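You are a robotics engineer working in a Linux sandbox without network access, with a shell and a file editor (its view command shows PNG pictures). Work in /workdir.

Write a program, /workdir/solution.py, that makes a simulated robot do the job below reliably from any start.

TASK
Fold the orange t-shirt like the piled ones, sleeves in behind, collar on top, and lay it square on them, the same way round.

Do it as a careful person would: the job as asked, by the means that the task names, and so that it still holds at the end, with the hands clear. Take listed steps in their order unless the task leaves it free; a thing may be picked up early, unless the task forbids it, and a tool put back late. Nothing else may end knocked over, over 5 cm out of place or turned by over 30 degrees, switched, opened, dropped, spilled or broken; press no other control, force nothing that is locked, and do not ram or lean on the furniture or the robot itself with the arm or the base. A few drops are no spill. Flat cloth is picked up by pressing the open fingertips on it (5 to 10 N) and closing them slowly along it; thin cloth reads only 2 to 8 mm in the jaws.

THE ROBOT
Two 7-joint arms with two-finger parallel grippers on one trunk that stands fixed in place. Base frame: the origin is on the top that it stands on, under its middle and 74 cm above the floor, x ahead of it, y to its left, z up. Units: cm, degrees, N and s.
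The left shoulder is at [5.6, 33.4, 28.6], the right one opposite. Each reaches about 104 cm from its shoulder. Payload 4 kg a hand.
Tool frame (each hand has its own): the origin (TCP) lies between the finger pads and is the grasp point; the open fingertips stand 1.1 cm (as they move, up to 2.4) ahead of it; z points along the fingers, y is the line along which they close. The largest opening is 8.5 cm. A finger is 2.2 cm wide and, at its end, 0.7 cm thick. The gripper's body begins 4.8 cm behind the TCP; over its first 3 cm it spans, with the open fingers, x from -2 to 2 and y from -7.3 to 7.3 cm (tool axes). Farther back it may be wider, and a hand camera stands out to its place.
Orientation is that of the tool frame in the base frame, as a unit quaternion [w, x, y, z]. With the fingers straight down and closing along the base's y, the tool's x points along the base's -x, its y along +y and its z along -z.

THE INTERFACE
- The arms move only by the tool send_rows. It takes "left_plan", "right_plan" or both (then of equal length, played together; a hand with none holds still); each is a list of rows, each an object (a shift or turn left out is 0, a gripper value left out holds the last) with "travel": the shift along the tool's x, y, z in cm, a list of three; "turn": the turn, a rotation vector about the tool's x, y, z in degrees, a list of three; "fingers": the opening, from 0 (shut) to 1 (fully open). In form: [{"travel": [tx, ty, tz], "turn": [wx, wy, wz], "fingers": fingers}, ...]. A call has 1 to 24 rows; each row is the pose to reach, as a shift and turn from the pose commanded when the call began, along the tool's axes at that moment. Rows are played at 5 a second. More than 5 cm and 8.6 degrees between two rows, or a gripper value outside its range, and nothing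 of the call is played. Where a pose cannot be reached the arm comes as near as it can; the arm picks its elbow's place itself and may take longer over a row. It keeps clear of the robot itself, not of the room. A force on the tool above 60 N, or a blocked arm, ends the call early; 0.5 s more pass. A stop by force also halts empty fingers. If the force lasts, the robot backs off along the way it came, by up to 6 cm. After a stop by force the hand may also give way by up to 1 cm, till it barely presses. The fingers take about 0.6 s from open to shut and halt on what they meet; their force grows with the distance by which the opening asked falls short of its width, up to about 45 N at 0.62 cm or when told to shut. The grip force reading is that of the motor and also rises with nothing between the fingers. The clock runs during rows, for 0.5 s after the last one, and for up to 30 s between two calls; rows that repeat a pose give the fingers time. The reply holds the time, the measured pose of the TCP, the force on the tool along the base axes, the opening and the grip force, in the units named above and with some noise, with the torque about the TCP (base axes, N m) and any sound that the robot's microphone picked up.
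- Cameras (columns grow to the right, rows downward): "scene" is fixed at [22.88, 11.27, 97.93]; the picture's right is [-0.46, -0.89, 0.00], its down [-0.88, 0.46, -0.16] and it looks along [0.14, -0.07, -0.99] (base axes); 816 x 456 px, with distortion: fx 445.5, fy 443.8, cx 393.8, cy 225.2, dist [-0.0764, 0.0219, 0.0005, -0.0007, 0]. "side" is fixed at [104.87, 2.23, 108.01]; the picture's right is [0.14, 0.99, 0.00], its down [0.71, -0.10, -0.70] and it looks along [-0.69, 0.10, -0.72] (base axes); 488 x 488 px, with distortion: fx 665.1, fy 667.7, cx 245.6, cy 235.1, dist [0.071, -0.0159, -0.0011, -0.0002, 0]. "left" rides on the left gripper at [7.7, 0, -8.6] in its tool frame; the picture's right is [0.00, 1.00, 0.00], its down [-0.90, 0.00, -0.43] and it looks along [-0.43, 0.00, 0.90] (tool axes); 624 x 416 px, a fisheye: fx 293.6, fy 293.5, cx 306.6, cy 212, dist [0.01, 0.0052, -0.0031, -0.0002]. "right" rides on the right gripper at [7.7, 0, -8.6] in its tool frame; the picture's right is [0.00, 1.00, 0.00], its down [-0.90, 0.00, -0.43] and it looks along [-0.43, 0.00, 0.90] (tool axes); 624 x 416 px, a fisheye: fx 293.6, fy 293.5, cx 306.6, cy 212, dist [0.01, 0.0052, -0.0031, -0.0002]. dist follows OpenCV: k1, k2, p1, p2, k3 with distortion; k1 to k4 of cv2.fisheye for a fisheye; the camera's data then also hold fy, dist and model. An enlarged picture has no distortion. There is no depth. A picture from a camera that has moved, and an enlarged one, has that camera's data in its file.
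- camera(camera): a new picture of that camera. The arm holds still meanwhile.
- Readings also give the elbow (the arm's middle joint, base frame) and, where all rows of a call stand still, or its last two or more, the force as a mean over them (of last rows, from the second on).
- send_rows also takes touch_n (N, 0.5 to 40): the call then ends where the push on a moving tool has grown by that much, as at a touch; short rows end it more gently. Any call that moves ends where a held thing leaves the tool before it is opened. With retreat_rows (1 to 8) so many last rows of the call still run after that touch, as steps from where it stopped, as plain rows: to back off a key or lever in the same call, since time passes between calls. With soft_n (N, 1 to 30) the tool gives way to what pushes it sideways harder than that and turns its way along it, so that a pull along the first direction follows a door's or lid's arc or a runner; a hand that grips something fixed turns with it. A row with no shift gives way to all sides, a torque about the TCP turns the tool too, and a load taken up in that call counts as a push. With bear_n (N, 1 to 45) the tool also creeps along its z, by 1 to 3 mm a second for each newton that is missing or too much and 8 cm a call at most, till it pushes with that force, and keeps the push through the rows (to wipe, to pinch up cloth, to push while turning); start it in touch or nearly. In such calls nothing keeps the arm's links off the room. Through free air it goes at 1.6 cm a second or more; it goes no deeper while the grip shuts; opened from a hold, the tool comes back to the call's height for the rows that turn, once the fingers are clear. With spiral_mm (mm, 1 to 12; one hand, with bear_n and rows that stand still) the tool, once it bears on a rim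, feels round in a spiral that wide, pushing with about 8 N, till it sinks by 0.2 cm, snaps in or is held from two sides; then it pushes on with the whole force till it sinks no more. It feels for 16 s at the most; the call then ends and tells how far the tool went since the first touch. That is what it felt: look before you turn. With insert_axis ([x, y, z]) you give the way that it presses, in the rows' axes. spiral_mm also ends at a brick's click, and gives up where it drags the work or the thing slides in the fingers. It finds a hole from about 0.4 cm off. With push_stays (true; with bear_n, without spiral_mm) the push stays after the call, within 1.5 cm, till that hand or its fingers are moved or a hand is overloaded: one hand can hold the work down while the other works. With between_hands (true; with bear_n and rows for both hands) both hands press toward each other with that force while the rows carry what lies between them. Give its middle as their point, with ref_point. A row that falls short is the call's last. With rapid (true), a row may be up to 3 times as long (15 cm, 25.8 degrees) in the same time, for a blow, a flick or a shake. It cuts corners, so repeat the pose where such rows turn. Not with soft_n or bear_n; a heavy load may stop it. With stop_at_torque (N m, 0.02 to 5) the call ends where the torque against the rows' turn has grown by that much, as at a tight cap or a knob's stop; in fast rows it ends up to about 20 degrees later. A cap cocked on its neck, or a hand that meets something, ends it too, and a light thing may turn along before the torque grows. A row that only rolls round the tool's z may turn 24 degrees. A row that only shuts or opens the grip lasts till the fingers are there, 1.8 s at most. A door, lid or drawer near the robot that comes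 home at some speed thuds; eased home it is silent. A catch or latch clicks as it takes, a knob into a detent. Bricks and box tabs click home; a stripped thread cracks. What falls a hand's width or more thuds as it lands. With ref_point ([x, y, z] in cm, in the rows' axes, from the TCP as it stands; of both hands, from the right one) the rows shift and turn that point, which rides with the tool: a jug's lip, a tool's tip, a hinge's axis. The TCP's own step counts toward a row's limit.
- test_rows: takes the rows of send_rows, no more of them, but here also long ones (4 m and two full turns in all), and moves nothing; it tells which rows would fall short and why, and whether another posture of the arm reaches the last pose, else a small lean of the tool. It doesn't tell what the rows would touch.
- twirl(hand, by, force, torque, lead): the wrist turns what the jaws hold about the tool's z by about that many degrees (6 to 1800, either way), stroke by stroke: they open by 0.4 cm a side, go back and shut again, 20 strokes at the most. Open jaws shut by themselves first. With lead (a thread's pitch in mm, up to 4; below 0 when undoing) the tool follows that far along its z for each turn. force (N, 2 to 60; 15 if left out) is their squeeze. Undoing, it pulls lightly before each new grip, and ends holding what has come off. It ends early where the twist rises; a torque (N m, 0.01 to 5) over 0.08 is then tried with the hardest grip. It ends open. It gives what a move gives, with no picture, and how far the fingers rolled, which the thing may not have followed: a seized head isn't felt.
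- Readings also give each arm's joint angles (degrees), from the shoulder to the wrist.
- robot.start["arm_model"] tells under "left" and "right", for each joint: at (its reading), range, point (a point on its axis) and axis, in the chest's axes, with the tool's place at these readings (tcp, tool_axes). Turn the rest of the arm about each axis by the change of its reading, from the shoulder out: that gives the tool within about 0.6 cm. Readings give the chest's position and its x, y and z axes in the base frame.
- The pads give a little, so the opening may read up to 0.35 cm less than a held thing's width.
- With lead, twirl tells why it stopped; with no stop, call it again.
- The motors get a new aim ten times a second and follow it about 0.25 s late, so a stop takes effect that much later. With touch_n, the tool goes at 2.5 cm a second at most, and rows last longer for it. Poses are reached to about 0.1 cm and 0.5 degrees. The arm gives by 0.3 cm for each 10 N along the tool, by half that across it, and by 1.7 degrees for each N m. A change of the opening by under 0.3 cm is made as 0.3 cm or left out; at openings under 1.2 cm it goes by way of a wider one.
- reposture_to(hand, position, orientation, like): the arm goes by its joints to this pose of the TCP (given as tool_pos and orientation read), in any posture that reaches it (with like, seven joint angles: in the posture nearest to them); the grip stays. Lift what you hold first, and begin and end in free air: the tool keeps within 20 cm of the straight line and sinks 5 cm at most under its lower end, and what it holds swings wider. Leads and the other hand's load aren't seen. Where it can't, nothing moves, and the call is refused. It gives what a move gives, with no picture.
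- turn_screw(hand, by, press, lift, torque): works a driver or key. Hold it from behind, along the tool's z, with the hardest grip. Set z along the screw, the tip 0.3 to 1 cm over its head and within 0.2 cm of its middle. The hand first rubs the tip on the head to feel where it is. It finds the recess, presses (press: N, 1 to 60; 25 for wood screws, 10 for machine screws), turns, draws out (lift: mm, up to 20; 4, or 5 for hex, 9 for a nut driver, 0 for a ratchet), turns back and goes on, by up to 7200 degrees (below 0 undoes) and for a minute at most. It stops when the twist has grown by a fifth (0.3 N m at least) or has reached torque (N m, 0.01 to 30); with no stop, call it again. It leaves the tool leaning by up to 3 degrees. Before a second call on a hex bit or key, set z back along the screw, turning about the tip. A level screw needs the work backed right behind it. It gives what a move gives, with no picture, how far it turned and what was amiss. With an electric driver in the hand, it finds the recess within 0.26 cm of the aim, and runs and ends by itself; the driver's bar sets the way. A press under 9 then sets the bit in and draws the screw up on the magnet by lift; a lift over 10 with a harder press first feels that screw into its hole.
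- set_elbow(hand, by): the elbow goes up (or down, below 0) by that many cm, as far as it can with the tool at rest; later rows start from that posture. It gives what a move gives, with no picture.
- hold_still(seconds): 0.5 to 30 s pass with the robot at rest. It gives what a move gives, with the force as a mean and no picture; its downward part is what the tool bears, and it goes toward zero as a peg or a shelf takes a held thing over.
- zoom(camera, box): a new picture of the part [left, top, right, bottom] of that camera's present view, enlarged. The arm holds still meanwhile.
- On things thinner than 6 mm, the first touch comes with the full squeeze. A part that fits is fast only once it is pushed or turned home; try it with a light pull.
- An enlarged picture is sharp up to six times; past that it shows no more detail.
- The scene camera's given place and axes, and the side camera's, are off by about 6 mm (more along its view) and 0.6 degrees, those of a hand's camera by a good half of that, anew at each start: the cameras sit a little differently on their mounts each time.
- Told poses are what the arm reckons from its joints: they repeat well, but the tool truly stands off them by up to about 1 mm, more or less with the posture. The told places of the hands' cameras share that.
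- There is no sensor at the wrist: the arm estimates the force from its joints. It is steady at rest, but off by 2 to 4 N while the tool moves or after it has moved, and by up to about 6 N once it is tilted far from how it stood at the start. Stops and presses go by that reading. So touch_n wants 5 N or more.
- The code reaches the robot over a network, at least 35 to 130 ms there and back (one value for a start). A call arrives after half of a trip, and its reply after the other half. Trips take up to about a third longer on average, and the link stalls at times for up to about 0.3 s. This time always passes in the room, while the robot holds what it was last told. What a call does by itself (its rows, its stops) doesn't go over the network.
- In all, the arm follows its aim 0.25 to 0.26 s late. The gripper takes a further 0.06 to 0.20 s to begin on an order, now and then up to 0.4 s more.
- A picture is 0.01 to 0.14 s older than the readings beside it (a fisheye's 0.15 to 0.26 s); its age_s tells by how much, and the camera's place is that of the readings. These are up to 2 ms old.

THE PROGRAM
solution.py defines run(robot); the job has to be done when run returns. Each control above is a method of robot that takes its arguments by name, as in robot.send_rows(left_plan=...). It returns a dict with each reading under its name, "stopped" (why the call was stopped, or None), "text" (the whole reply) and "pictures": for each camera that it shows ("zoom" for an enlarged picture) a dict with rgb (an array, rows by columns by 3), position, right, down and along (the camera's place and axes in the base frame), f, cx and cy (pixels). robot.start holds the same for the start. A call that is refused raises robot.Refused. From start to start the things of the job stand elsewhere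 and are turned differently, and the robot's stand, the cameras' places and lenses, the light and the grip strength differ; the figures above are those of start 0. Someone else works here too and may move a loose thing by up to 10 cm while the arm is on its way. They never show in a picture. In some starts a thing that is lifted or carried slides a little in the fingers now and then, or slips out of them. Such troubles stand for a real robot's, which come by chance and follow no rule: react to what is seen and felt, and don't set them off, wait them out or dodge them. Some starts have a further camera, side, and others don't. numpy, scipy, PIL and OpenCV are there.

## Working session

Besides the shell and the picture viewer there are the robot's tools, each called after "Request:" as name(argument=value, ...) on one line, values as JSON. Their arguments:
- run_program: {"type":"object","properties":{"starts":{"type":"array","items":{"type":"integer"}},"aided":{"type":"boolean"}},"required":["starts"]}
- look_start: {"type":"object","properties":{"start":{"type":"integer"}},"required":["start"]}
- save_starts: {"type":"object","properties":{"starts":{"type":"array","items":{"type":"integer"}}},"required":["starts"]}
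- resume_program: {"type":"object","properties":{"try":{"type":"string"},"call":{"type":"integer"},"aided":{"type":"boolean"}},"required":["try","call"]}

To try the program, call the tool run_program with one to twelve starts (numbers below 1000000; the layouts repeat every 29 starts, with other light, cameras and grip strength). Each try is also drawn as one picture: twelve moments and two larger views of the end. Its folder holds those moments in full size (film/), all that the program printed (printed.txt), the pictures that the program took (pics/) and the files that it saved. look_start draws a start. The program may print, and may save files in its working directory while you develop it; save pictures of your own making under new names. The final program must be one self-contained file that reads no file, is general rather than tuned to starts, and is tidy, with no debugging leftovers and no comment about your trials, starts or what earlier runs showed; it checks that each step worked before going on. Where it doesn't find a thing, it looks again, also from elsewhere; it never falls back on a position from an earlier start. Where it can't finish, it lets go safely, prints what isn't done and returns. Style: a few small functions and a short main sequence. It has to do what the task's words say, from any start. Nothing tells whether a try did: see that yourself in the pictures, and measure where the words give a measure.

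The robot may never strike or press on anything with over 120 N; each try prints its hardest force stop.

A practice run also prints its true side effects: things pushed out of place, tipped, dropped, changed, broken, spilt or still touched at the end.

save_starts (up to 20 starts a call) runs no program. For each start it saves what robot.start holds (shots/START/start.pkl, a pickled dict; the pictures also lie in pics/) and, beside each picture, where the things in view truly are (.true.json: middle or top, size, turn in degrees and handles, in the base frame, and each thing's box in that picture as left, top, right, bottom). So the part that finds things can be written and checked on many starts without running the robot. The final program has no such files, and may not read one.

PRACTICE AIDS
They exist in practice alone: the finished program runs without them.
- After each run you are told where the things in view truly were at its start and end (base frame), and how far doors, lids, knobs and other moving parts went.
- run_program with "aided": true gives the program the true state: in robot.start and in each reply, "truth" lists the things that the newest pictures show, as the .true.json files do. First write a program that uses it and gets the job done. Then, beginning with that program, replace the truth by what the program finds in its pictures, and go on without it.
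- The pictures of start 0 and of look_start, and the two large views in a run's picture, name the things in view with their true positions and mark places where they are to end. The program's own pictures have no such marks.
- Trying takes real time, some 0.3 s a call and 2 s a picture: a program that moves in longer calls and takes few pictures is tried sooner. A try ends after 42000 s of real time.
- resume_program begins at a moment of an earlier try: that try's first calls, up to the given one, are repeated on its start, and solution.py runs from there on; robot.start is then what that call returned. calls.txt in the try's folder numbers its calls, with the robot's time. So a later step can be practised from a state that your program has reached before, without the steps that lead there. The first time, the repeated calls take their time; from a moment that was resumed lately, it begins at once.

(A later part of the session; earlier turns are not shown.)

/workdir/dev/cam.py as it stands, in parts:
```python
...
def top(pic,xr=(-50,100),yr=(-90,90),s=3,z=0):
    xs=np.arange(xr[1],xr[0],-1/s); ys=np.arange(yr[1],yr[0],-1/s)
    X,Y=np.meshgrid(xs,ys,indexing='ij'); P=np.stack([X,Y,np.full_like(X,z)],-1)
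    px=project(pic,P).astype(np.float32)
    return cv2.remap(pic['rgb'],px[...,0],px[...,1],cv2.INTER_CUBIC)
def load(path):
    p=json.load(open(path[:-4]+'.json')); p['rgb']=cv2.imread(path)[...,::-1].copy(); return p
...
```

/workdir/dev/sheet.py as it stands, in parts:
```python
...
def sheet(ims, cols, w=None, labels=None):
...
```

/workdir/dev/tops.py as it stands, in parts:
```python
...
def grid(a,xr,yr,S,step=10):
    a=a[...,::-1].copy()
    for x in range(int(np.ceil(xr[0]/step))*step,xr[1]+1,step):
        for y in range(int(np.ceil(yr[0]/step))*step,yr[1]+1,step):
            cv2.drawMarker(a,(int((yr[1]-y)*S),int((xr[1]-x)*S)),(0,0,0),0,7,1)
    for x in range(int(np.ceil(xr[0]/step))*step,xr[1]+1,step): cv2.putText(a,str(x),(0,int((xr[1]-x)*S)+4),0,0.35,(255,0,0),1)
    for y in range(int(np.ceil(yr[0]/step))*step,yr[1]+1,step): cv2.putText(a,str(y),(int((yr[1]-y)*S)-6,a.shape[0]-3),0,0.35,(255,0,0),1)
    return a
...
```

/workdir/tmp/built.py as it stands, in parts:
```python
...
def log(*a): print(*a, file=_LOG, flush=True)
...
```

View /workdir/runs/013_start12/film.png

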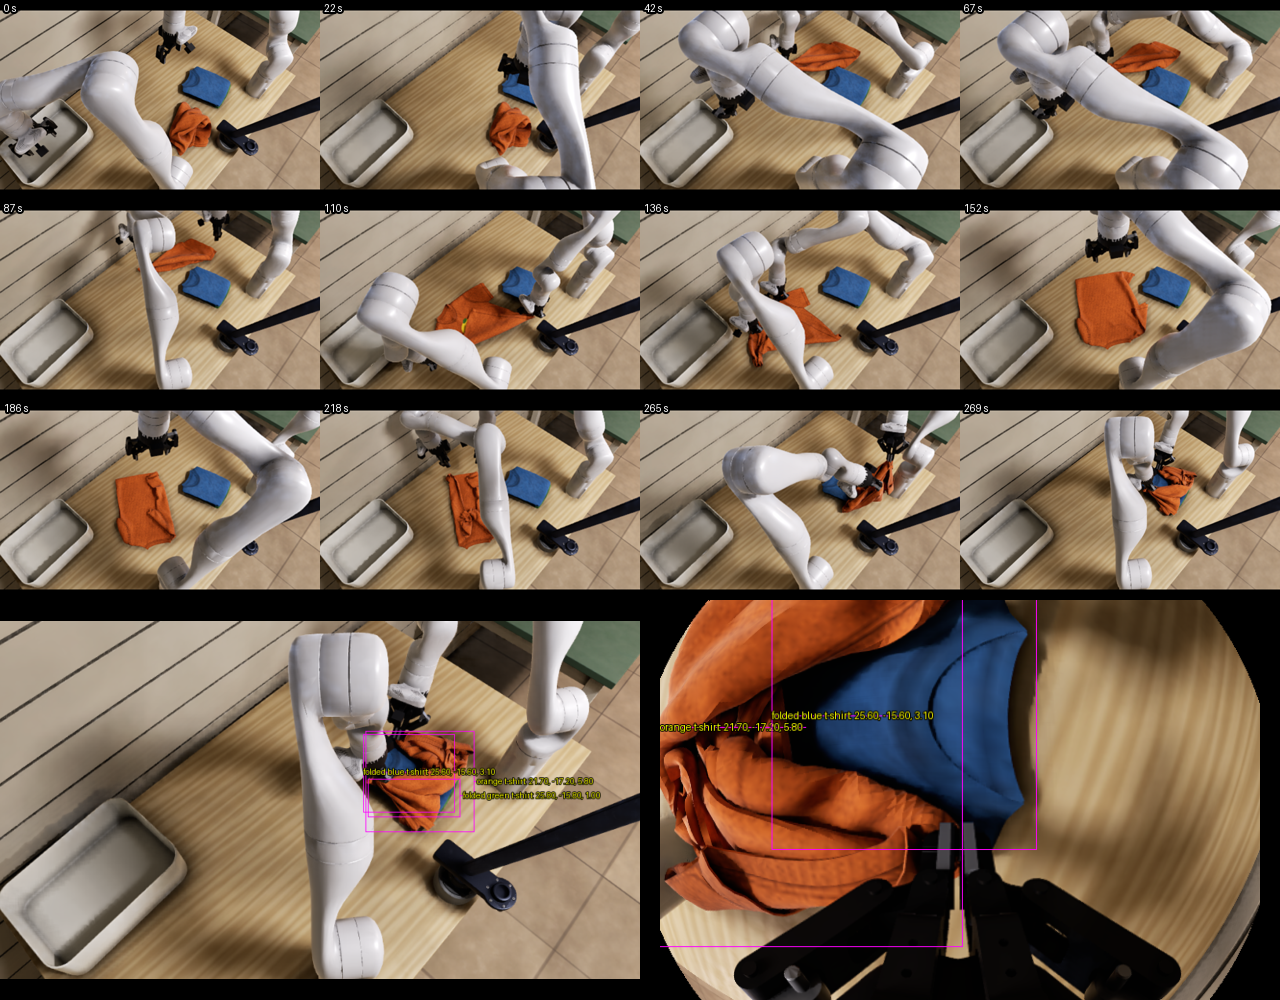

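```bash
cd /workdir; cut -c1-260 runs/013_start12/log.txt | sed -e 's/ q\[[^]]*\]//g' | cut -c1-200
```

```text
{'GAPE': 3.0, 'SHOULDER_GRIP': 10, 'FACE_UP': -8, 'FINISH': 5}
1 t7.7 w14 survey/settle  | l [38.1,26.9,48.1,-10.7,11.9,-2.5] F[1,0,-0] w8.52 ff0
2 t15.2 w28 survey/settle  | r [38.2,-26.9,48,11,12.1,2.2] F[1,0,-1] w8.52 ff0
3 t15.2 w30 survey left TRUTH own [[19.4,6.5,0.1],[15.2,11.7,0.1],[12.5,15,0.5],[25.1,0.6,0.1]] neck [15.9,18.3,0.1] open 0.24 top 7.3
4 t15.2 w32 survey right TRUTH own [[19.4,6.5,0.1],[15.2,11.7,0.1],[12.5,15,0.5],[25.1,0.6,0.1]] neck [15.9,18.3,0.1] open 0.24 top 7.3
5 t17.6 w39 look_for_pile/look_at/travel  | l [32.5,37.8,44.1,10.1,0.1,0.4] F[1,-1,-1] w8.52 ff0 | r [20.8,-20.9,46.1,38.6,3.8,3.1] F[2,-2,1] w8.52 ff0 !! None ["left joints allow a turn about the too
6 t17.6 w41 survey/look_for_pile/look_at right TRUTH own [[19.4,6.5,0.1],[15.2,11.7,0.1],[12.5,15,0.5],[25.1,0.6,0.1]] neck [15.9,18.3,0.1] open 0.24 top 7.3
   pile (26.0,-14.9) 15.4 21.7 x 17.9
7 t21.7 w50 look_for_shirt/look_at/travel  | l [16.1,11.8,46,-64.7,3.8,-8.5] F[0,-0,-1] w8.52 ff0 | r [32.7,-37.7,44,-9.6,-0.1,0.4] F[1,-0,0] w8.52 ff0 !! None ["left joints allow a turn about the too
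8 t21.7 w52 lay_flat/look_for_shirt/look_at left TRUTH own [[19.4,6.5,0.1],[15.2,11.7,0.1],[12.5,15,0.5],[25.1,0.6,0.1]] neck [15.9,18.3,0.1] open 0.24 top 7.3
   match n11 1.94 at (49.5,1.2) -20 area 367
   match n10 1.27 at (29.5,-3.3) 1 area 367
   match n10 1.17 at (14.3,21.0) 63 area 367
   match n4 1.68 at (49.5,0.4) -21 area 367
   site 1.1 (35.0,42.5) 90
   site 0.9 (57.5,0.0) 70
9 t25.5 w60 draw_out/pinch/travel  | l [32.5,37.8,44,10.1,10.3,-0.2] F[-0,-1,1] w2.95 ff0 | r [27,-0.4,11.8,-36.8,1.2,-1.5] F[0,-1,0] w3.0 ff0 !! None ["left joints allow a turn about the tool's z of:
10 t25.5 w61 draw_out/pinch/check_unmoved right TRUTH own [[19.4,6.5,0.1],[15.2,11.7,0.1],[12.5,15,0.5],[25.1,0.6,0.1]] neck [15.9,18.3,0.1] open 0.24 top 7.3
11 t26.8 w73 lay_flat/draw_out/pinch  | r [26.9,-0.4,1.4,-36.9,1.5,-1] F[-1,0,1] w3.05 ff0 !! None ["right joints allow a turn about the tool's z of: [140.0, -340.0]"]
12 t28.2 w119 draw_out/pinch/press_and_close  | r [26.9,-0.3,0.3,-36.9,1.5,-1] F[0,-0,3] w3.05 ff1 !! stopped in row 1 (right hand): the force on the tool changed by as much as was asked; the commande
13 t30.8 w206 draw_out/pinch/press_and_close  | r [26.9,-0.3,0.4,-36.7,1.5,-0.9] F[0,-0,4] w0.41 ff22 !! None ["right joints allow a turn about the tool's z of: [140.0, -340.0]"]
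14 t37.0 w466 lay_flat/draw_out/carry  | l [32.5,37.7,44,10,9.8,0.1] F[-1,-1,0] w2.95 ff0 | r [40.3,-47.1,44.9,49.6,8.8,5.2] F[1,0,-1] w0.36 ff21 !! None ["left joints allow a turn about the tool's z 
15 t37.0 w470 lay_flat/draw_out scene TRUTH own [[45.8,-53.6,18.6],[34.8,-49.2,2.2],[34,-47.2,1.9],[38.8,-48.4,43.7]] neck [36.6,-42.9,23.5] open 0.13 top 46.3
16 t37.0 w472 lay_flat/draw_out side TRUTH own [[45.7,-54.5,18.8],[35,-50.1,2.2],[34.2,-48.2,1.9],[38.9,-48.3,43.7]] neck [36.8,-43.1,23.4] open 0.13 top 46.3
17 t41.6 w604 lay_flat/draw_out/carry  | l [32.6,37.7,44,9.9,9.8,0] F[-0,-0,1] w2.95 ff0 | r [56.4,-2.3,3.5,50.1,3.6,4] F[0,-1,1] w0.36 ff22 !! None ['right hand out of reach, approached as far as the
18 t42.4 w630 put_down/glide  | r [56.4,-2.4,4.6,49.6,3.4,3.6] F[1,0,-0] w0.36 ff22 !! None ['right hand out of reach, approached as far as the arm can: row 1 (row 1: joint 1 at its end (1 is at the s
19 t45.2 w680 put_down/let_go/glide  | r [56.6,-2.7,9.1,49.6,3.8,3.8] F[-1,-1,-1] w2.47 ff0 !! None ['right hand out of reach, approached as far as the arm can: row 5 (row 5: joint 1 at its end (1 is 
20 t49.6 w692 look_for_shirt/look_at/travel  | l [16.1,11.9,45.9,-64.3,4.4,-8.5] F[0,1,-0] w8.52 ff0 | r [32.7,-37.7,44.1,-10.2,-0.1,0.4] F[0,-1,-1] w8.52 ff0 !! None ["left joints allow a turn about 
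21 t49.6 w695 lay_flat/look_for_shirt/look_at left TRUTH own [[51.7,-30.1,0.2],[33.6,-40.4,1.7],[33.3,-39.4,0.1],[55.7,-3.9,0.5]] neck [43.9,-20.4,0.2] open 0.41 top 4.1
22 t53.1 w705 look_for_shirt/look_at/travel  | l [38.1,26.9,46,-10.6,11.6,-2.1] F[-0,-1,0] w8.52 ff0 | r [32.6,-37.6,44,-9.9,-0.6,-0.2] F[-0,-1,0] w8.52 ff0 !! None ["left joints allow a turn about th
23 t53.1 w706 lay_flat/look_for_shirt/look_at left TRUTH own [[51.7,-30.1,0.2],[33.6,-40.4,1.7],[33.3,-39.4,0.1],[55.7,-3.9,0.5]] neck [43.9,-20.4,0.2] open 0.41 top 4.1
   match n11 1.77 at (73.7,-42.1) -31 area 652
   match n10 0.77 at (39.8,-15.6) 137 area 652
   match n10 1.03 at (56.5,-27.4) -24 area 652
   match n4 1.40 at (73.6,-42.1) -31 area 652
   site 1.8 (30.0,50.0) 100
   site 1.0 (57.5,0.0) 70
24 t60.7 w728 draw_out/pinch/travel  | l [32.6,37.7,43.9,9.6,10.2,-0.5] F[1,-0,1] w3.05 ff0 | r [57.7,-3,12.2,54.5,0.5,-0.1] F[1,-0,0] w3.0 ff0 !! None ["left joints allow a turn about the tool's z of
25 t60.7 w731 draw_out/pinch/check_unmoved right TRUTH own [[51.7,-30.1,0.2],[33.6,-40.4,1.7],[33.3,-39.4,0.1],[55.7,-3.9,0.5]] neck [43.9,-20.4,0.2] open 0.41 top 4.1
26 t62.1 w747 lay_flat/draw_out/pinch  | r [57.5,-2.8,1.2,54.5,-0.1,0.1] F[1,-1,-0] w3.0 ff0 !! None ["right joints allow a turn about the tool's z of: [240.0, -180.0]"]
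27 t63.5 w795 draw_out/pinch/press_and_close  | r [57.5,-2.8,0.3,54.5,-0.2,0.2] F[-0,-1,2] w3.05 ff0 !! stopped in row 1 (right hand): the force on the tool changed by as much as was asked; the comman
28 t66.5 w911 draw_out/pinch/press_and_close  | r [57.5,-2.8,0.3,54.5,-0.1,-0.1] F[-1,-1,3] w0.48 ff22 !! None ["right joints allow a turn about the tool's z of: [240.0, -180.0]"]
29 t71.0 w1087 lay_flat/draw_out/carry  | l [32.6,37.7,44,10,9.9,-0.1] F[0,0,0] w3.05 ff0 | r [40.5,-47.1,44.7,50.4,10.1,0.1] F[-0,0,-1] w0.43 ff22 !! None ["left joints allow a turn about the tool's 
30 t71.0 w1090 lay_flat/draw_out scene TRUTH own [[44.7,-55.3,19.3],[32.5,-52.1,2.2],[34.8,-51.1,1.1],[39.1,-48.9,44.1]] neck [40.8,-46.7,22.2] open 0.11 top 46.4
31 t71.0 w1093 lay_flat/draw_out side TRUTH own [[45,-54.8,19.3],[32.6,-50.9,2.2],[35.1,-50,1.1],[39.1,-48.9,44.1]] neck [41.1,-46.3,22.3] open 0.11 top 46.4
32 t75.3 w1213 lay_flat/draw_out/carry  | l [32.5,37.8,44,10,10.3,0.3] F[0,-1,0] w3.05 ff0 | r [57.6,0,1.1,49.7,1.1,1.3] F[0,0,1] w0.43 ff22 !! None ["left joints allow a turn about the tool's z of: [
33 t75.3 w1216 lay_flat/draw_out scene TRUTH own [[54.6,-29.9,1.9],[35.4,-38.9,0.9],[38.6,-38.5,1],[56.1,-1.7,0.7]] neck [48.5,-19.9,0.2] open 0.36 top 4.8
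34 t75.3 w1220 lay_flat/draw_out side TRUTH own [[54.7,-29.9,2],[35.4,-38.9,0.9],[38.6,-38.5,1],[56.1,-1.7,0.7]] neck [48.5,-19.9,0.2] open 0.36 top 4.8
35 t78.2 w1280 draw_out/let_go/glide  | r [57.7,0,12.9,49.7,1,1.4] F[-0,-1,0] w2.57 ff0 !! None ["right joints allow a turn about the tool's z of: [220.0, -180.0]"]
36 t81.4 w1291 look_for_shirt/look_at/travel  | l [32.6,37.6,44.1,10.1,-0.1,-0.1] F[0,-2,0] w8.52 ff0 | r [45.8,-20.4,46,17.6,11.5,3.8] F[2,-1,-1] w8.47 ff0 !! None ["left joints allow a turn about th
37 t81.4 w1294 open_out/look_for_shirt/look_at right TRUTH own [[54.7,-29.9,1.9],[35.4,-38.9,0.9],[38.5,-38.5,1],[56.3,-2.1,1.1]] neck [48.5,-19.9,0.2] open 0.36 top 4.7
   site 3.3 (52.5,0.0) -10
   site -3.1 (22.5,17.5) 160
38 t86.6 w1309 open_out/pinch/travel  | l [58.3,-0.7,12.1,53.5,0.1,-0.1] F[-0,-0,1] w3.0 ff0 | r [37.6,-37.3,12.2,46.2,-6,-6.2] F[-0,-0,1] w3.0 ff0 !! None ["left joints allow a turn about the tool's 
39 t86.6 w1311 open_out/pinch/check_unmoved left TRUTH own [[54.7,-29.9,1.9],[35.4,-38.9,0.9],[38.5,-38.5,1],[56.3,-2.1,1.1]] neck [48.5,-19.9,0.2] open 0.36 top 4.7
40 t86.6 w1313 open_out/pinch/check_unmoved right TRUTH own [[54.7,-29.9,1.9],[35.4,-38.9,0.9],[38.5,-38.5,1],[56.3,-2.1,1.1]] neck [48.5,-19.9,0.2] open 0.36 top 4.7
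41 t88.7 w1350 lay_flat/open_out/pinch  | l [58.2,-0.6,1.2,54.1,0,0] F[0,-1,0] w3.0 ff0 | r [37.6,-37.3,1.5,46.4,-6,-6.7] F[1,-0,1] w3.0 ff0 !! None ["left joints allow a turn about the tool's z of: [
42 t90.2 w1395 open_out/pinch/press_and_close  | l [58.3,-0.7,0.2,54.1,-0.1,-0.1] F[0,-1,1] w3.05 ff0 !! stopped in row 1 (left hand): the force on the tool changed by as much as was asked; the comman
43 t91.5 w1444 open_out/pinch/press_and_close  | r [37.7,-37.3,0.6,46.4,-6,-6.7] F[0,-1,4] w3.05 ff0 !! stopped in row 1 (right hand): the force on the tool changed by as much as was asked; the comman
44 t98.7 w1685 open_out/pinch/press_and_close  | l [58.2,-0.7,0.2,54,-0.2,-0.2] F[0,-1,2] w0.53 ff22 | r [37.7,-37.3,0.6,46.4,-6,-6.6] F[1,-2,3] w0.19 ff22 !! None ["left joints allow a turn about the
45 t103.0 w1804 lay_flat/open_out/carry  | l [64.3,24.4,35,69.8,22.2,0] F[-1,-0,-0] w0.48 ff22 | r [50,-15.1,34.8,69.8,-0.1,-9.9] F[0,-0,0] w0.19 ff22 !! None ["left joints allow a turn about the tool
46 t103.0 w1807 lay_flat/open_out scene TRUTH own [[60.1,-2.6,22.8],[48.5,-15.6,30.7],[52.7,-5.2,3.5],[63.5,22.3,35.4]] neck [64,14.9,14.2] open 0.23 top 38.0
47 t103.0 w1810 lay_flat/open_out side TRUTH own [[60,-2.6,22.8],[48.5,-15.6,30.8],[52.8,-5.3,3.5],[63.5,22.3,35.4]] neck [64,14.8,14.3] open 0.23 top 38.0
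48 t106.2 w1895 lay_flat/open_out/stretch  | l [66,28.8,35,69.7,22.1,-0.1] F[-1,-3,-1] w0.48 ff22 | r [48.4,-19.6,34.9,69.9,0,-9.6] F[2,3,0] w0.19 ff22 !! stopped in row 2 (right hand): the force on t
49 t109.6 w1975 lay_flat/open_out/carry  | l [30.8,40.9,1,70.3,-4.7,-13.3] F[0,-3,-0] w0.48 ff22 | r [13.7,-6.6,1,69.8,-1.6,-5.2] F[1,2,2] w0.17 ff22 !! None ["left joints allow a turn about the tool'
50 t109.6 w1979 lay_flat/open_out scene TRUTH own [[34.9,11.5,0.6],[12.9,-4.2,2],[43.9,-2,0.9],[30.3,39,2.1]] neck [46.2,23.7,0.3] open 0.64 top 4.7
51 t109.6 w1982 lay_flat/open_out side TRUTH own [[34.9,11.5,0.6],[12.9,-4.2,2.1],[43.9,-2,0.9],[30.3,39,2.1]] neck [46.2,23.7,0.3] open 0.64 top 4.7
52 t113.1 w2032 open_out/let_go/glide  | l [29.1,41.8,13,70.2,-4.8,-13.2] F[-0,-0,-0] w2.47 ff0 | r [11.8,-5.9,13,70,-13,-24.5] F[-1,-2,0] w2.47 ff0 !! None ["left joints allow a turn about the tool's
53 t117.2 w2044 look_for_shirt/look_at/travel  | l [30.5,15.8,46,-34.6,9.7,-6.5] F[-0,-1,0] w8.52 ff0 | r [32.6,-37.8,43.9,-10.2,0,0.3] F[0,0,-1] w8.47 ff0 !! None ["left joints allow a turn about the
54 t117.2 w2047 lay_flat/look_for_shirt/look_at left TRUTH own [[36.1,15.5,0.6],[10.7,6.7,1.8],[41.8,0,0.8],[31.4,41.3,1.8]] neck [47.8,25.6,0.2] open 0.62 top 3.7
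   match n11 1.56 at (39.3,42.9) 75 area 945
   match n10 0.79 at (49.4,24.5) 13 area 945
   match n10 0.62 at (49.4,24.8) 9 area 945
   match n4 1.16 at (45.8,42.7) 65 area 945
   site 109.3 (47.5,-5.0) -90
   site 17.3 (25.0,20.0) 150
55 t124.2 w2069 spread/pinch/travel  | l [43.2,33.7,12.1,100.7,-1.2,6.6] F[2,-1,2] w2.95 ff0 | r [46.5,14.3,12.1,101.3,-1.1,6.6] F[1,-0,0] w3.05 ff0 !! None ["left joints allow a turn about the tool's
56 t124.2 w2072 spread/pinch/check_unmoved left TRUTH own [[36.1,15.5,0.6],[10.7,6.7,1.8],[41.8,0,0.8],[31.4,41.3,1.8]] neck [47.8,25.6,0.2] open 0.62 top 3.7
57 t124.2 w2074 spread/pinch/check_unmoved right TRUTH own [[36.1,15.5,0.6],[10.7,6.7,1.8],[41.8,0,0.8],[31.4,41.3,1.8]] neck [47.8,25.6,0.2] open 0.62 top 3.7
58 t126.3 w2097 lay_flat/spread/pinch  | l [43.1,33.8,1.5,100.7,-1.2,6.6] F[1,-2,0] w2.95 ff0 | r [46.7,14.3,1.4,100.8,-1.5,6.9] F[1,-1,0] w3.05 ff0 !! None ["left joints allow a turn about the tool's
59 t127.8 w2130 spread/pinch/press_and_close  | l [43,33.8,0.3,100.7,-1.3,6.7] F[-1,-1,2] w2.95 ff0 !! stopped in row 1 (left hand): the force on the tool changed by as much as was asked; the commande
60 t129.3 w2171 spread/pinch/press_and_close  | r [46.7,14.2,0.3,100.8,-1.5,6.9] F[0,-1,2] w3.05 ff0 !! stopped in row 1 (right hand): the force on the tool changed by as much as was asked; the comman
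61 t135.8 w2351 spread/pinch/press_and_close  | l [41.7,33.5,0.3,100.6,-1.1,6.6] F[1,-1,3] w0.36 ff3 | r [45.5,14,0.3,100.8,-1.5,6.9] F[2,-1,3] w0.31 ff9 !! None ["left joints allow a turn about the t
62 t140.4 w2462 lay_flat/spread/carry  | l [64.7,8.5,37.9,60.2,22,0.2] F[-1,0,-0] w0.19 ff21 | r [54.6,-8.7,37.9,60,9,4.9] F[-0,0,-0] w0.29 ff8 !! None ["left joints allow a turn about the tool's z of
63 t140.4 w2465 lay_flat/spread scene TRUTH own [[62.5,12.1,0.5],[46.1,-10,0.1],[59.2,-13,28.1],[62.1,7.9,24.5]] neck [61.1,0.2,39.2] open 0.15 top 40.5
64 t140.4 w2468 lay_flat/spread side TRUTH own [[63.1,11.9,0.5],[46.1,-10,0.1],[59.1,-12.8,28],[61.8,8.3,24.5]] neck [61.2,0.1,39.2] open 0.15 top 40.5
65 t144.2 w2570 lay_flat/spread/carry  | l [29.8,28.8,1.1,60,-9,-15.3] F[1,-2,1] w0.19 ff22 | r [19.8,11.5,1.2,60.1,0,0] F[1,-0,0] w0.29 ff8 !! None ["left joints allow a turn about the tool's z of: [
66 t144.2 w2573 lay_flat/spread scene TRUTH own [[60.6,13.2,0.5],[42.7,-10.1,0.1],[27.7,5,3.1],[39.9,27.6,0.1]] neck [25,21,3.3] open 0.74 top 4.5
67 t144.2 w2576 lay_flat/spread side TRUTH own [[60.6,13.2,0.5],[42.7,-10.1,0.1],[27.7,5,3.1],[39.9,27.6,0.1]] neck [25,21,3.3] open 0.74 top 4.5
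68 t147.3 w2608 spread/let_go/glide  | l [26.4,30.7,13,59.9,-13.7,-23.8] F[-0,-0,-1] w2.52 ff0 | r [16.5,13.5,13.1,60,-0.1,0.1] F[-0,-0,-0] w2.47 ff0 !! None ["left joints allow a turn about the tool'
69 t152.2 w2622 look_for_shirt/look_at/travel  | l [33,15.7,45.9,-32.7,9.7,-6.4] F[-0,0,-0] w8.52 ff0 | r [32.7,-37.6,44,-9.6,-0.2,0] F[-0,-1,0] w8.52 ff0 !! None ["left joints allow a turn about the 
70 t152.2 w2624 lay_flat/look_for_shirt/look_at left TRUTH own [[60.6,13.2,0.5],[42.7,-10.1,0.1],[27.9,5,3.1],[39.9,27.6,0.1]] neck [22.4,22.7,0.2] open 0.78 top 3.1
   match n11 0.71 at (21.9,24.5) 145 area 1210
   match n10 1.13 at (29.0,31.0) 125 area 1210
   match n10 1.13 at (18.0,14.8) 166 area 1210
   match n4 0.69 at (22.1,25.6) 143 area 1210
71 t155.7 w2634 look_for_shirt/look_at/travel  | l [34,15.8,46.1,-31.9,10.4,-6.3] F[-1,-0,0] w8.52 ff0 | r [32.5,-37.8,44.1,-10.2,0.3,-0.1] F[0,-0,0] w8.52 ff0 !! None ["left joints allow a turn about
72 t155.7 w2636 fold_side/look_for_shirt/look_at left TRUTH own [[60.6,13.2,0.5],[42.7,-10.1,0.1],[27.9,5,3.1],[39.9,27.6,0.1]] neck [22.4,22.7,0.2] open 0.78 top 3.1
73 t159.8 w2647 fold_over/pinch/travel  | l [26,-0.6,12.1,-34.6,-1.5,0.9] F[-0,-1,-0] w2.95 ff0 | r [44.1,-10.5,12,-35,-0.1,0] F[0,-1,1] w2.95 ff0 !! None ["left joints allow a turn about the tool's z
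74 t159.8 w2649 fold_over/pinch/check_unmoved left TRUTH own [[60.6,13.2,0.5],[42.7,-10.1,0.1],[27.9,5,3.1],[39.9,27.6,0.1]] neck [22.4,22.7,0.2] open 0.78 top 3.1
75 t159.8 w2651 fold_over/pinch/check_unmoved right TRUTH own [[60.6,13.2,0.5],[42.7,-10.1,0.1],[27.9,5,3.1],[39.9,27.6,0.1]] neck [22.4,22.7,0.2] open 0.78 top 3.1
76 t162.0 w2676 fold_side/fold_over/pinch  | l [26,-0.5,1.4,-34.6,-1.5,0.9] F[1,0,1] w2.95 ff0 | r [44.1,-10.3,1.3,-35,-0.1,0] F[0,-1,0] w2.95 ff0 !! None ["left joints allow a turn about the tool's z
77 t163.4 w2712 fold_over/pinch/press_and_close  | l [26,-0.5,0.3,-34.6,-1.5,1.1] F[0,-1,2] w2.95 ff0 !! stopped in row 1 (left hand): the force on the tool changed by as much as was asked; the comman
78 t164.8 w2749 fold_over/pinch/press_and_close  | r [44.2,-10.3,0.4,-34.9,0,0.1] F[0,-1,3] w2.95 ff0 !! stopped in row 1 (right hand): the force on the tool changed by as much as was asked; the comma
79 t171.3 w2951 fold_over/pinch/press_and_close  | l [26.8,0.5,0.4,-34.6,-1.5,1.1] F[-0,-2,2] w0.41 ff6 | r [44.9,-9.4,0.4,-35,0.2,0.3] F[-1,-1,3] w0.43 ff5 !! None ["left joints allow a turn about th
80 t175.1 w3069 fold_side/fold_over/carry  | l [35.4,13.1,1.2,-34.6,-1.5,1.1] F[-1,-1,1] w0.41 ff5 | r [51,-0.5,1.3,-34.6,-0.1,-0.1] F[-1,-1,3] w0.43 ff5 !! None ["left joints allow a turn about the t
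81 t175.1 w3072 fold_side/fold_over scene TRUTH own [[60.6,13.2,0.5],[50.3,-0.4,0.9],[33,11.1,0.5],[39.9,27.6,0.1]] neck [22.3,22.7,0.2] open 0.64 top 3.9
82 t175.1 w3076 fold_side/fold_over side TRUTH own [[60.6,13.2,0.5],[50.3,-0.4,0.9],[33,11.1,0.5],[39.9,27.6,0.1]] neck [22.3,22.7,0.2] open 0.64 top 3.9
83 t179.1 w3147 fold_over/let_go/glide  | l [38,16.8,13.2,-34.6,-1.5,1.1] F[-0,-1,0] w2.52 ff0 | r [53.6,3.3,13.1,-34.4,-0.1,-0.1] F[0,-1,1] w2.52 ff0 !! None ["left joints allow a turn about the tool
84 t183.3 w3158 look_for_shirt/look_at/travel  | l [34,15.8,46,-31.9,10.2,-6.6] F[-0,-0,-0] w8.52 ff0 | r [32.5,-37.6,44.2,-10.1,0.1,0.1] F[0,1,-1] w8.52 ff0 !! None ["left joints allow a turn about t
85 t183.3 w3160 fold_side/look_for_shirt/look_at left TRUTH own [[60.6,13.2,0.5],[50.7,1,2.4],[32.9,11.1,0.5],[39.9,27.6,0.1]] neck [22.3,22.7,0.2] open 0.65 top 3.6
   match n7 0.28 at (21.0,23.4) 147 area 988
86 t186.3 w3167 look_for_shirt/look_at/travel  | l [33.5,15.3,46,-32.8,10.3,-6.4] F[0,-1,0] w8.52 ff0 | r [32.6,-37.7,44,-10,-0.2,-0.4] F[-1,-1,-0] w8.47 ff0 !! None ["left joints allow a turn about t
87 t186.3 w3169 fold_side/look_for_shirt/look_at left TRUTH own [[60.6,13.2,0.5],[50.7,1,2.4],[32.9,11.1,0.5],[39.9,27.6,0.1]] neck [22.3,22.7,0.2] open 0.65 top 3.6
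88 t190.9 w3180 fold_over/pinch/travel  | l [41.7,29.5,12,-32.8,-3.2,2] F[0,0,-0] w2.95 ff0 | r [60.4,13.4,12.3,-8,12,-1.5] F[-0,-0,1] w3.05 ff0 !! None ["left joints allow a turn about the tool's z o
89 t190.9 w3182 fold_over/pinch/check_unmoved left TRUTH own [[60.6,13.2,0.5],[50.7,1,2.4],[32.9,11.1,0.5],[39.9,27.6,0.1]] neck [22.3,22.7,0.2] open 0.65 top 3.6
90 t190.9 w3183 fold_over/pinch/check_unmoved right TRUTH own [[60.6,13.2,0.5],[50.7,1,2.4],[32.9,11.1,0.5],[39.9,27.6,0.1]] neck [22.3,22.7,0.2] open 0.65 top 3.6
91 t192.4 w3195 fold_side/fold_over/pinch  | l [42,29.3,1.4,-32.8,-2.9,1.8] F[0,-1,0] w2.95 ff0 | r [60.2,13.4,1.6,-7.8,12.1,-1.4] F[1,-2,-1] w3.05 ff0 !! None ["left joints allow a turn about the too
92 t193.8 w3220 fold_over/pinch/press_and_close  | l [42,29.4,0.5,-32.8,-3.1,1.7] F[-2,-1,3] w3.0 ff0 !! stopped in row 1 (left hand): the force on the tool changed by as much as was asked; the comman
93 t195.3 w3251 fold_over/pinch/press_and_close  | r [60.3,13.5,0.5,-7.8,12.1,-1.5] F[-0,-1,1] w3.07 ff0 !! stopped in row 1 (right hand): the force on the tool changed by as much as was asked; the co
94 t201.9 w3425 fold_over/pinch/press_and_close  | l [41.4,28.3,0.6,-32.7,-2.7,1.6] F[1,-0,3] w0.43 ff8 | r [60,12.2,0.6,-7.8,12.1,-1.5] F[-1,0,2] w0.41 ff8 !! None ["left joints allow a turn about th
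95 t204.1 w3491 fold_side/fold_over/carry  | l [34.9,18.5,1.3,-32.9,-3.2,1.8] F[1,-1,2] w0.43 ff7 | r [57.5,8,1.3,-7.8,0.2,-0] F[-0,0,1] w0.41 ff8 !! None ["left joints allow a turn about the tool's z
96 t204.1 w3495 fold_side/fold_over scene TRUTH own [[59,9.9,2.1],[50.7,0.9,2.4],[32.9,11,0.5],[35,21.1,2.5]] neck [22.6,22.8,0.2] open 0.48 top 3.7
97 t204.1 w3499 fold_side/fold_over side TRUTH own [[59,9.9,2.1],[50.7,0.9,2.4],[32.9,11,0.5],[35,21.1,2.5]] neck [22.6,22.8,0.2] open 0.48 top 3.7
98 t206.8 w3561 fold_over/let_go/glide  | l [32.4,14.8,13.3,-32.9,-3.2,1.8] F[0,-2,-0] w2.52 ff0 | r [55,4.2,13.2,-7.8,0,0.1] F[0,-1,-0] w2.47 ff0 !! None ["left joints allow a turn about the tool's z
99 t211.0 w3576 look_for_shirt/look_at/travel  | l [33.6,15.2,46.1,-32.6,10.3,-6.4] F[-0,-0,0] w8.52 ff0 | r [32.5,-37.7,44.1,-9.8,0.3,-0] F[1,0,1] w8.47 ff0 !! None ["left joints allow a turn about t
100 t211.0 w3577 fold_side/look_for_shirt/look_at left TRUTH own [[56.9,7.8,3.7],[50.7,0.9,2.4],[32.9,11,0.5],[34.8,19.4,2.3]] neck [22.6,22.8,0.2] open 0.48 top 4.8
   match n7 0.26 at (21.4,23.0) 145 area 734
101 t212.9 w3585 look_for_shirt/look_at/travel  | l [33.6,14.4,46,-34.1,9.6,-6.9] F[0,0,-0] w8.52 ff0 | r [32.7,-37.7,44,-10.1,-0,-0.1] F[0,-0,1] w8.47 ff0 !! None ["left joints allow a turn about the
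102 t212.9 w3586 pile_up/look_for_shirt/look_at left TRUTH own [[56.9,7.8,3.7],[50.7,0.9,2.4],[32.9,11,0.5],[34.8,19.4,2.3]] neck [22.6,22.8,0.2] open 0.48 top 4.8
   box (38.8,11.5) 145.2 40.3 x 18.9
103 t218.1 w3604 fold_over/pinch/travel  | l [58,6.5,12.4,55.2,-10.1,-14] F[1,-1,0] w3.05 ff0 | r [49.9,-4.6,12.2,54.9,5.7,8.8] F[0,-1,-1] w3.05 ff0 !! None ["left joints allow a turn about the tool's
104 t218.1 w3606 fold_over/pinch/check_unmoved left TRUTH own [[56.9,7.8,3.7],[50.7,0.9,2.4],[32.9,11,0.5],[34.8,19.4,2.3]] neck [22.6,22.8,0.2] open 0.48 top 4.8
105 t218.1 w3608 fold_over/pinch/check_unmoved right TRUTH own [[56.9,7.8,3.7],[50.7,0.9,2.4],[32.9,11,0.5],[34.8,19.4,2.3]] neck [22.6,22.8,0.2] open 0.48 top 4.8
106 t219.6 w3621 pile_up/fold_over/pinch  | l [58.1,6.4,2,55.2,-9.8,-14.3] F[-0,-1,-0] w3.05 ff0 | r [50,-4.7,1.9,55.3,6.1,8.5] F[0,-1,0] w3.05 ff0 !! None ["left joints allow a turn about the tool's 
107 t221.0 w3655 fold_over/pinch/press_and_close  | l [58.1,6.3,1,55.2,-10.1,-14.5] F[0,-1,2] w3.07 ff0 !! stopped in row 1 (left hand): the force on the tool changed by as much as was asked; the comm
108 t222.6 w3693 fold_over/pinch/press_and_close  | r [50.1,-4.7,0.7,55.4,5.9,8.7] F[0,-1,2] w3.05 ff1 !! stopped in row 1 (right hand): the force on the tool changed by as much as was asked; the comm
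109 t229.1 w3907 fold_over/pinch/press_and_close  | l [57.1,7,1.1,55.4,-10.1,-14.5] F[1,-0,3] w0.36 ff4 | r [49.1,-4,0.7,55.3,6.1,8.9] F[-1,-2,5] w0.43 ff2 !! None ["left joints allow a turn about the
110 t233.1 w4025 pile_up/fold_over/carry  | l [30.3,25.6,2,54.9,-11.2,-16.2] F[1,-2,1] w0.36 ff4 | r [22.7,14.3,2,55.2,5,7] F[1,-2,1] w0.19 ff22 !! None ["left joints allow a turn about the tool's z o
111 t233.1 w4029 pile_up/fold_over scene TRUTH own [[29.9,25.4,1.8],[24.2,17.2,1.1],[32.8,11,0.5],[34.4,19.7,2.1]] neck [22.6,22.8,0.2] open 0.27 top 4.6
112 t233.1 w4033 pile_up/fold_over side TRUTH own [[29.9,25.4,1.8],[24.2,17.2,1.1],[32.8,11,0.5],[34.4,19.7,2.1]] neck [22.6,22.8,0.2] open 0.27 top 4.6
113 t236.4 w4105 fold_over/let_go/glide  | l [26.5,28.2,14.1,55.1,-10.9,-16.2] F[0,-1,-0] w2.47 ff0 | r [19,17,13.9,55.2,4.9,7] F[0,-2,-0] w2.52 ff0 !! None ["left joints allow a turn about the tool's
114 t241.3 w4120 look_for_shirt/look_at/travel  | l [26.4,19.8,45.8,-32.6,8.4,-5.2] F[0,0,-1] w8.52 ff0 | r [32.6,-37.7,44,-10.1,-0,-0.3] F[0,0,0] w8.52 ff0 !! None ["left joints allow a turn about th
115 t241.3 w4122 pile_up/look_for_shirt/look_at left TRUTH own [[29.2,26.9,1.4],[24.1,17.3,1.2],[32.8,11,0.5],[34.3,20.3,1.9]] neck [22.6,22.8,0.2] open 0.27 top 4.9
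   box (31.3,16.8) 144.2 22.2 x 19.9
116 t245.0 w4133 look_for_pile/look_at/travel  | l [32.8,37.7,44,9.6,0.4,-0.2] F[-0,-1,1] w8.52 ff0 | r [22.2,-18.4,46.2,42.2,5.7,5.6] F[0,-2,-0] w8.52 ff0 !! None ["left joints allow a turn about the
117 t245.0 w4135 pile_up/look_for_pile/look_at right TRUTH own [[29.2,26.9,1.4],[24.1,17.3,1.2],[32.8,11,0.5],[34.3,20.3,1.9]] neck [22.6,22.8,0.2] open 0.27 top 4.9
   pile (26.1,-14.9) 15.6 21.7 x 17.7
118 t249.2 w4150 transfer/pinch/travel  | l [28.9,27.4,12.4,31.4,-18.1,-11] F[0,-0,-1] w3.0 ff0 | r [21.3,15.8,12.2,56.2,5.2,7.5] F[-0,-2,-1] w3.0 ff0 !! None ["left joints allow a turn about the tool
119 t249.2 w4153 transfer/pinch/check_unmoved left TRUTH own [[29.2,26.9,1.4],[24.1,17.3,1.2],[32.8,11,0.5],[34.3,20.3,1.9]] neck [22.6,22.8,0.2] open 0.27 top 4.9
120 t249.2 w4155 transfer/pinch/check_unmoved right TRUTH own [[29.2,26.9,1.4],[24.1,17.3,1.2],[32.8,11,0.5],[34.3,20.3,1.9]] neck [22.6,22.8,0.2] open 0.27 top 4.9
121 t250.7 w4173 pile_up/transfer/pinch  | l [29.1,27.4,3,31.4,-18.2,-10.7] F[0,-2,0] w3.0 ff0 | r [21,15.7,2.7,56.2,4.9,7.2] F[1,-1,2] w3.0 ff0 !! None ["left joints allow a turn about the tool's z o
122 t252.4 w4228 transfer/pinch/press_and_close  | l [29.2,27.5,1.3,31.4,-18,-10.8] F[0,-2,3] w3.0 ff0 !! stopped in row 1 (left hand): the force on the tool changed by as much as was asked; the comma
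123 t254.2 w4291 transfer/pinch/press_and_close  | r [21.1,15.8,0.8,56.3,5,7.1] F[0,-1,3] w3.0 ff0 !! stopped in row 1 (right hand): the force on the tool changed by as much as was asked; the commande
124 t260.8 w4556 transfer/pinch/press_and_close  | l [29.8,26.5,1.3,31.2,-17.9,-10.7] F[0,-0,3] w0.43 ff5 | r [22.2,15.1,0.9,56.4,4.8,7.3] F[1,-0,4] w0.48 ff4 !! None ["left joints allow a turn about 
125 t265.1 w4704 pile_up/transfer/carry  | l [10.8,-12.3,24.8,81.1,-24.8,-43.3] F[0,-1,-0] w0.36 ff4 | r [14.2,-25.2,24.6,105.4,-18.9,11.2] F[0,-0,-1] w0.24 ff21 !! None ["left joints allow a turn abo
126 t265.1 w4708 pile_up/transfer scene TRUTH own [[9.7,-13.7,23.8],[16.4,-4.2,2.4],[15,-23.4,11.1],[10,-23.8,7.5]] neck [10.3,-23.8,17.5] open 0.18 top 25.8
127 t265.1 w4712 pile_up/transfer side TRUTH own [[9.7,-13.7,23.8],[16.4,-4.3,2.4],[15,-23.4,11.1],[10,-23.9,7.5]] neck [10.4,-23.8,17.5] open 0.18 top 25.8
128 t269.0 w4829 pile_up/transfer/carry  | l [30.5,-6.7,5.7,80.5,-2.6,-15.6] F[-1,-1,1] w0.41 ff4 | r [34,-19.6,5.7,105.6,-3.3,11.6] F[0,-1,0] w0.24 ff22 !! None ["left joints allow a turn about the t
129 t269.0 w4833 pile_up/transfer scene TRUTH own [[29.1,-7.7,5.1],[18.5,-3.6,0.3],[23.2,-22.6,6.9],[18.4,-23.5,6.8]] neck [26.8,-22.1,7.7] open 0.25 top 9.7
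130 t269.0 w4836 pile_up/transfer side TRUTH own [[29.1,-7.7,5.1],[18.5,-3.6,0.3],[23.2,-22.6,6.9],[18.4,-23.5,6.8]] neck [26.8,-22.1,7.7] open 0.25 top 9.6
```

```bash
cd /workdir; cat dev/cam.py; cat > dev/story.py <<'E'
import sys,glob,os,re; sys.path.insert(0,'/workdir/dev')
from cam import *; from sheet import sheet; from tops import grid
def orange(a):
    a=a.astype(float)+6; return (np.log(a[...,0]/a[...,1])>0.6)&(a[...,0]>60)
def story(run,S=5,half=34,cols=4,lo=0,hi=999,out=None,dedupe=True):
    ims,labs,last=[],[],None
    for f in sorted(glob.glob(f'/workdir/runs/{run}/pics/*_left.png')+glob.glob(f'/workdir/runs/{run}/pics/*_right.png')):
        n=int(os.path.basename(f)[:3]); p=load(f)
        if p['position'][2]<42 or n==0 or not lo<=n<=hi: continue
        m=orange(top(p,(-10,90),(-80,80),1,0.5))
        if m.sum()<200: continue
        if dedupe and last is not None and (m^last).sum()<0.1*m.sum(): continue
        last=m
        r,c=np.nonzero(m); x=int(90-np.median(r)); y=int(80-np.median(c))
        xr,yr=(x-half,x+half),(y-half,y+half)
        ims.append(grid(top(p,xr,yr,S,0.5),xr,yr,S)); labs.append(os.path.basename(f)[:-4])
    cv2.imwrite(out or '/workdir/tmp/story.png',sheet(ims,cols,None,labs)); print(labs)
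if __name__=='__main__':
    k=dict(a.split('=') for a in sys.argv[2:]); story(sys.argv[1],**{a:(b if a=='out' else eval(b)) for a,b in k.items()})
E
python3 dev/story.py 013_start12 S=6 half=31
```

```text
import numpy as np, cv2, json, pickle
def project(pic, P):
    P=np.asarray(P,float); d=P-np.asarray(pic['position'])
    x=d@np.asarray(pic['right']); y=d@np.asarray(pic['down']); z=d@np.asarray(pic['along'])
    fy=pic.get('fy',pic['f']); k=pic.get('dist'); 
    if pic.get('model')=='fisheye':
        r=np.hypot(x,y)+1e-9; t=np.arctan2(r,z); t2=t*t
        td=t*(1+t2*(k[0]+t2*(k[1]+t2*(k[2]+t2*k[3]))))
        u,v=x/r*td,y/r*td; ok=t<1.15
    else:
        ok=z>1; z=np.maximum(z,1e-3); u,v=x/z,y/z; r2=u*u+v*v; ok&=r2<2.0
        if k is not None and len(k):
            s=1+r2*(k[0]+r2*(k[1]+r2*k[4]))
            u,v=u*s+2*k[2]*u*v+k[3]*(r2+2*u*u), v*s+k[2]*(r2+2*v*v)+2*k[3]*u*v
    px=np.stack([u*pic['f']+pic['cx'],v*fy+pic['cy']],-1)
    return np.where(ok[...,None],px,-1e4)
def top(pic,xr=(-50,100),yr=(-90,90),s=3,z=0):
    xs=np.arange(xr[1],xr[0],-1/s); ys=np.arange(yr[1],yr[0],-1/s)
    X,Y=np.meshgrid(xs,ys,indexing='ij'); P=np.stack([X,Y,np.full_like(X,z)],-1)
    px=project(pic,P).astype(np.float32)
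    return cv2.remap(pic['rgb'],px[...,0],px[...,1],cv2.INTER_CUBIC)
def load(path):
    p=json.load(open(path[:-4]+'.json')); p['rgb']=cv2.imread(path)[...,::-1].copy(); return p
def start(i): return pickle.load(open(f'/workdir/shots/{i}/start.pkl','rb'))
['005_left', '006_right', '008_right', '011_left', '030_left', '047_right', '068_left', '087_left', '104_left', '121_left', '138_left', '140_right']
```

View /workdir/tmp/story.png

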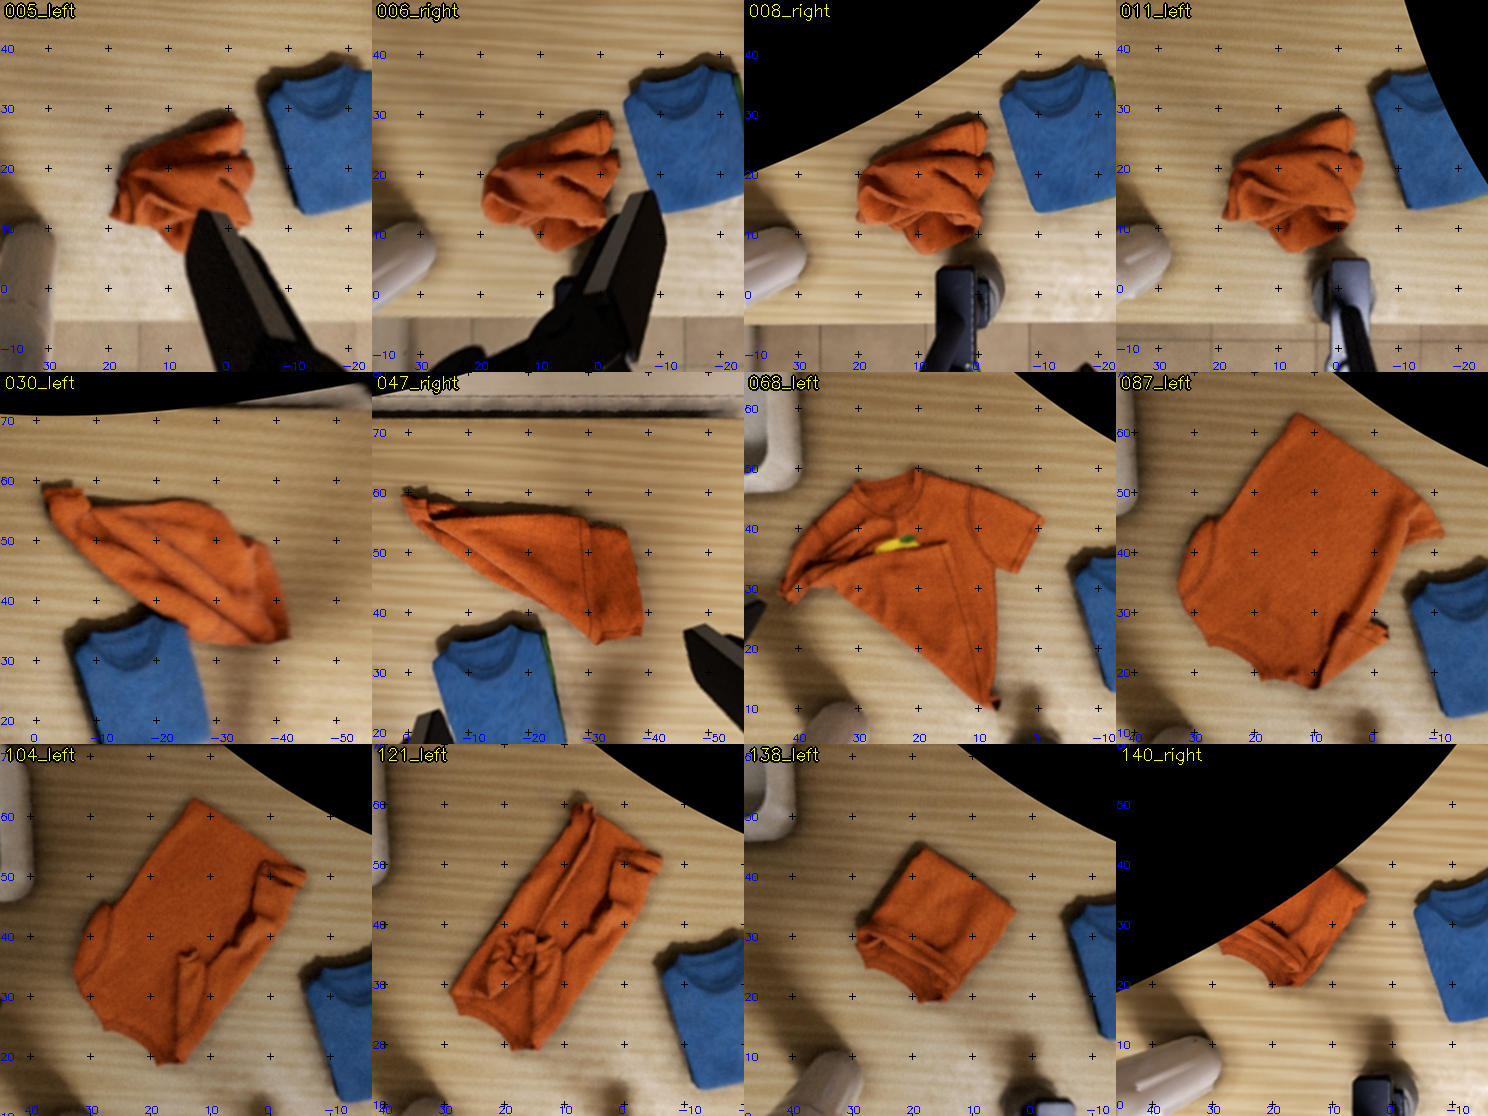

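```bash
cd /workdir; for s in 9 5 20 24 10; do python3 dev/story.py 013_start$s S=5.5 half=34 lo=8 out=tmp/st$s.png; done
```

```text
['008_right', '011_left', '030_left', '051_left', '072_right', '089_right', '108_left', '122_left', '125_left']
['120_right', '134_right']
['008_left', '011_left', '030_left', '051_left', '070_left', '089_left', '105_left', '124_left']
['011_left', '030_left', '051_left', '074_left', '093_left', '111_left', '129_left']Traceback (most recent call last):
  File "/workdir/dev/story.py", line 19, in <module>
    k=dict(a.split('=') for a in sys.argv[2:]); story(sys.argv[1],**{a:(b if a=='out' else eval(b)) for a,b in k.items()})
                                                ~~~~~^^^^^^^^^^^^^^^^^^^^^^^^^^^^^^^^^^^^^^^^^^^^^^^^^^^^^^^^^^^^^^^^^^^^^
  File "/workdir/dev/story.py", line 17, in story
    cv2.imwrite(out or '/workdir/tmp/story.png',sheet(ims,cols,None,labs)); print(labs)
                                                ~~~~~^^^^^^^^^^^^^^^^^^^^
  File "/workdir/dev/sheet.py", line 4, in sheet
    H=max(i.shape[0] for i in ims); W=max(i.shape[1] for i in ims)
ValueError: max() iterable argument is empty
```

View /workdir/tmp/st20.png

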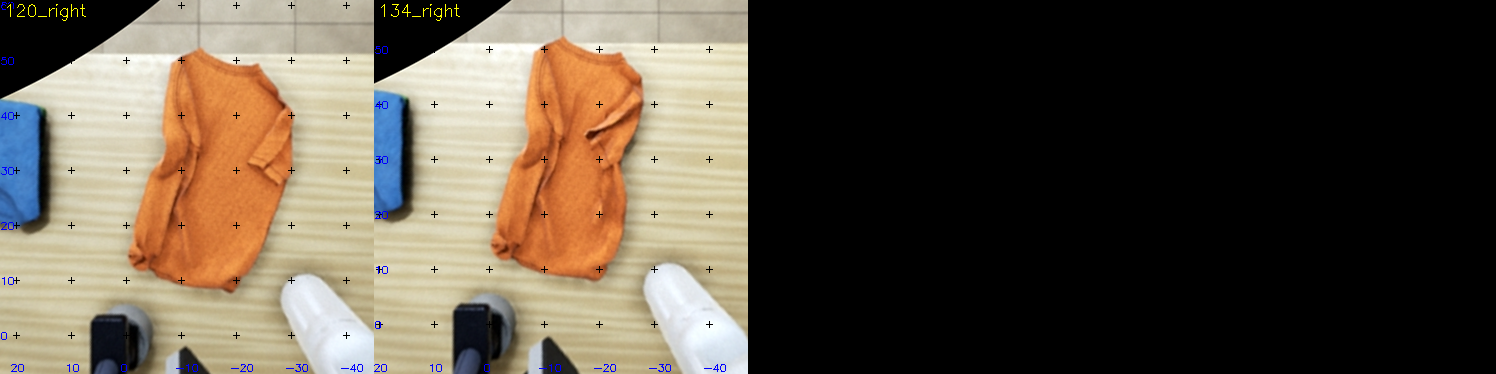

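View /workdir/tmp/st5.png

```text
The path /workdir/tmp/st5.png does not exist. Please provide a valid path.
```

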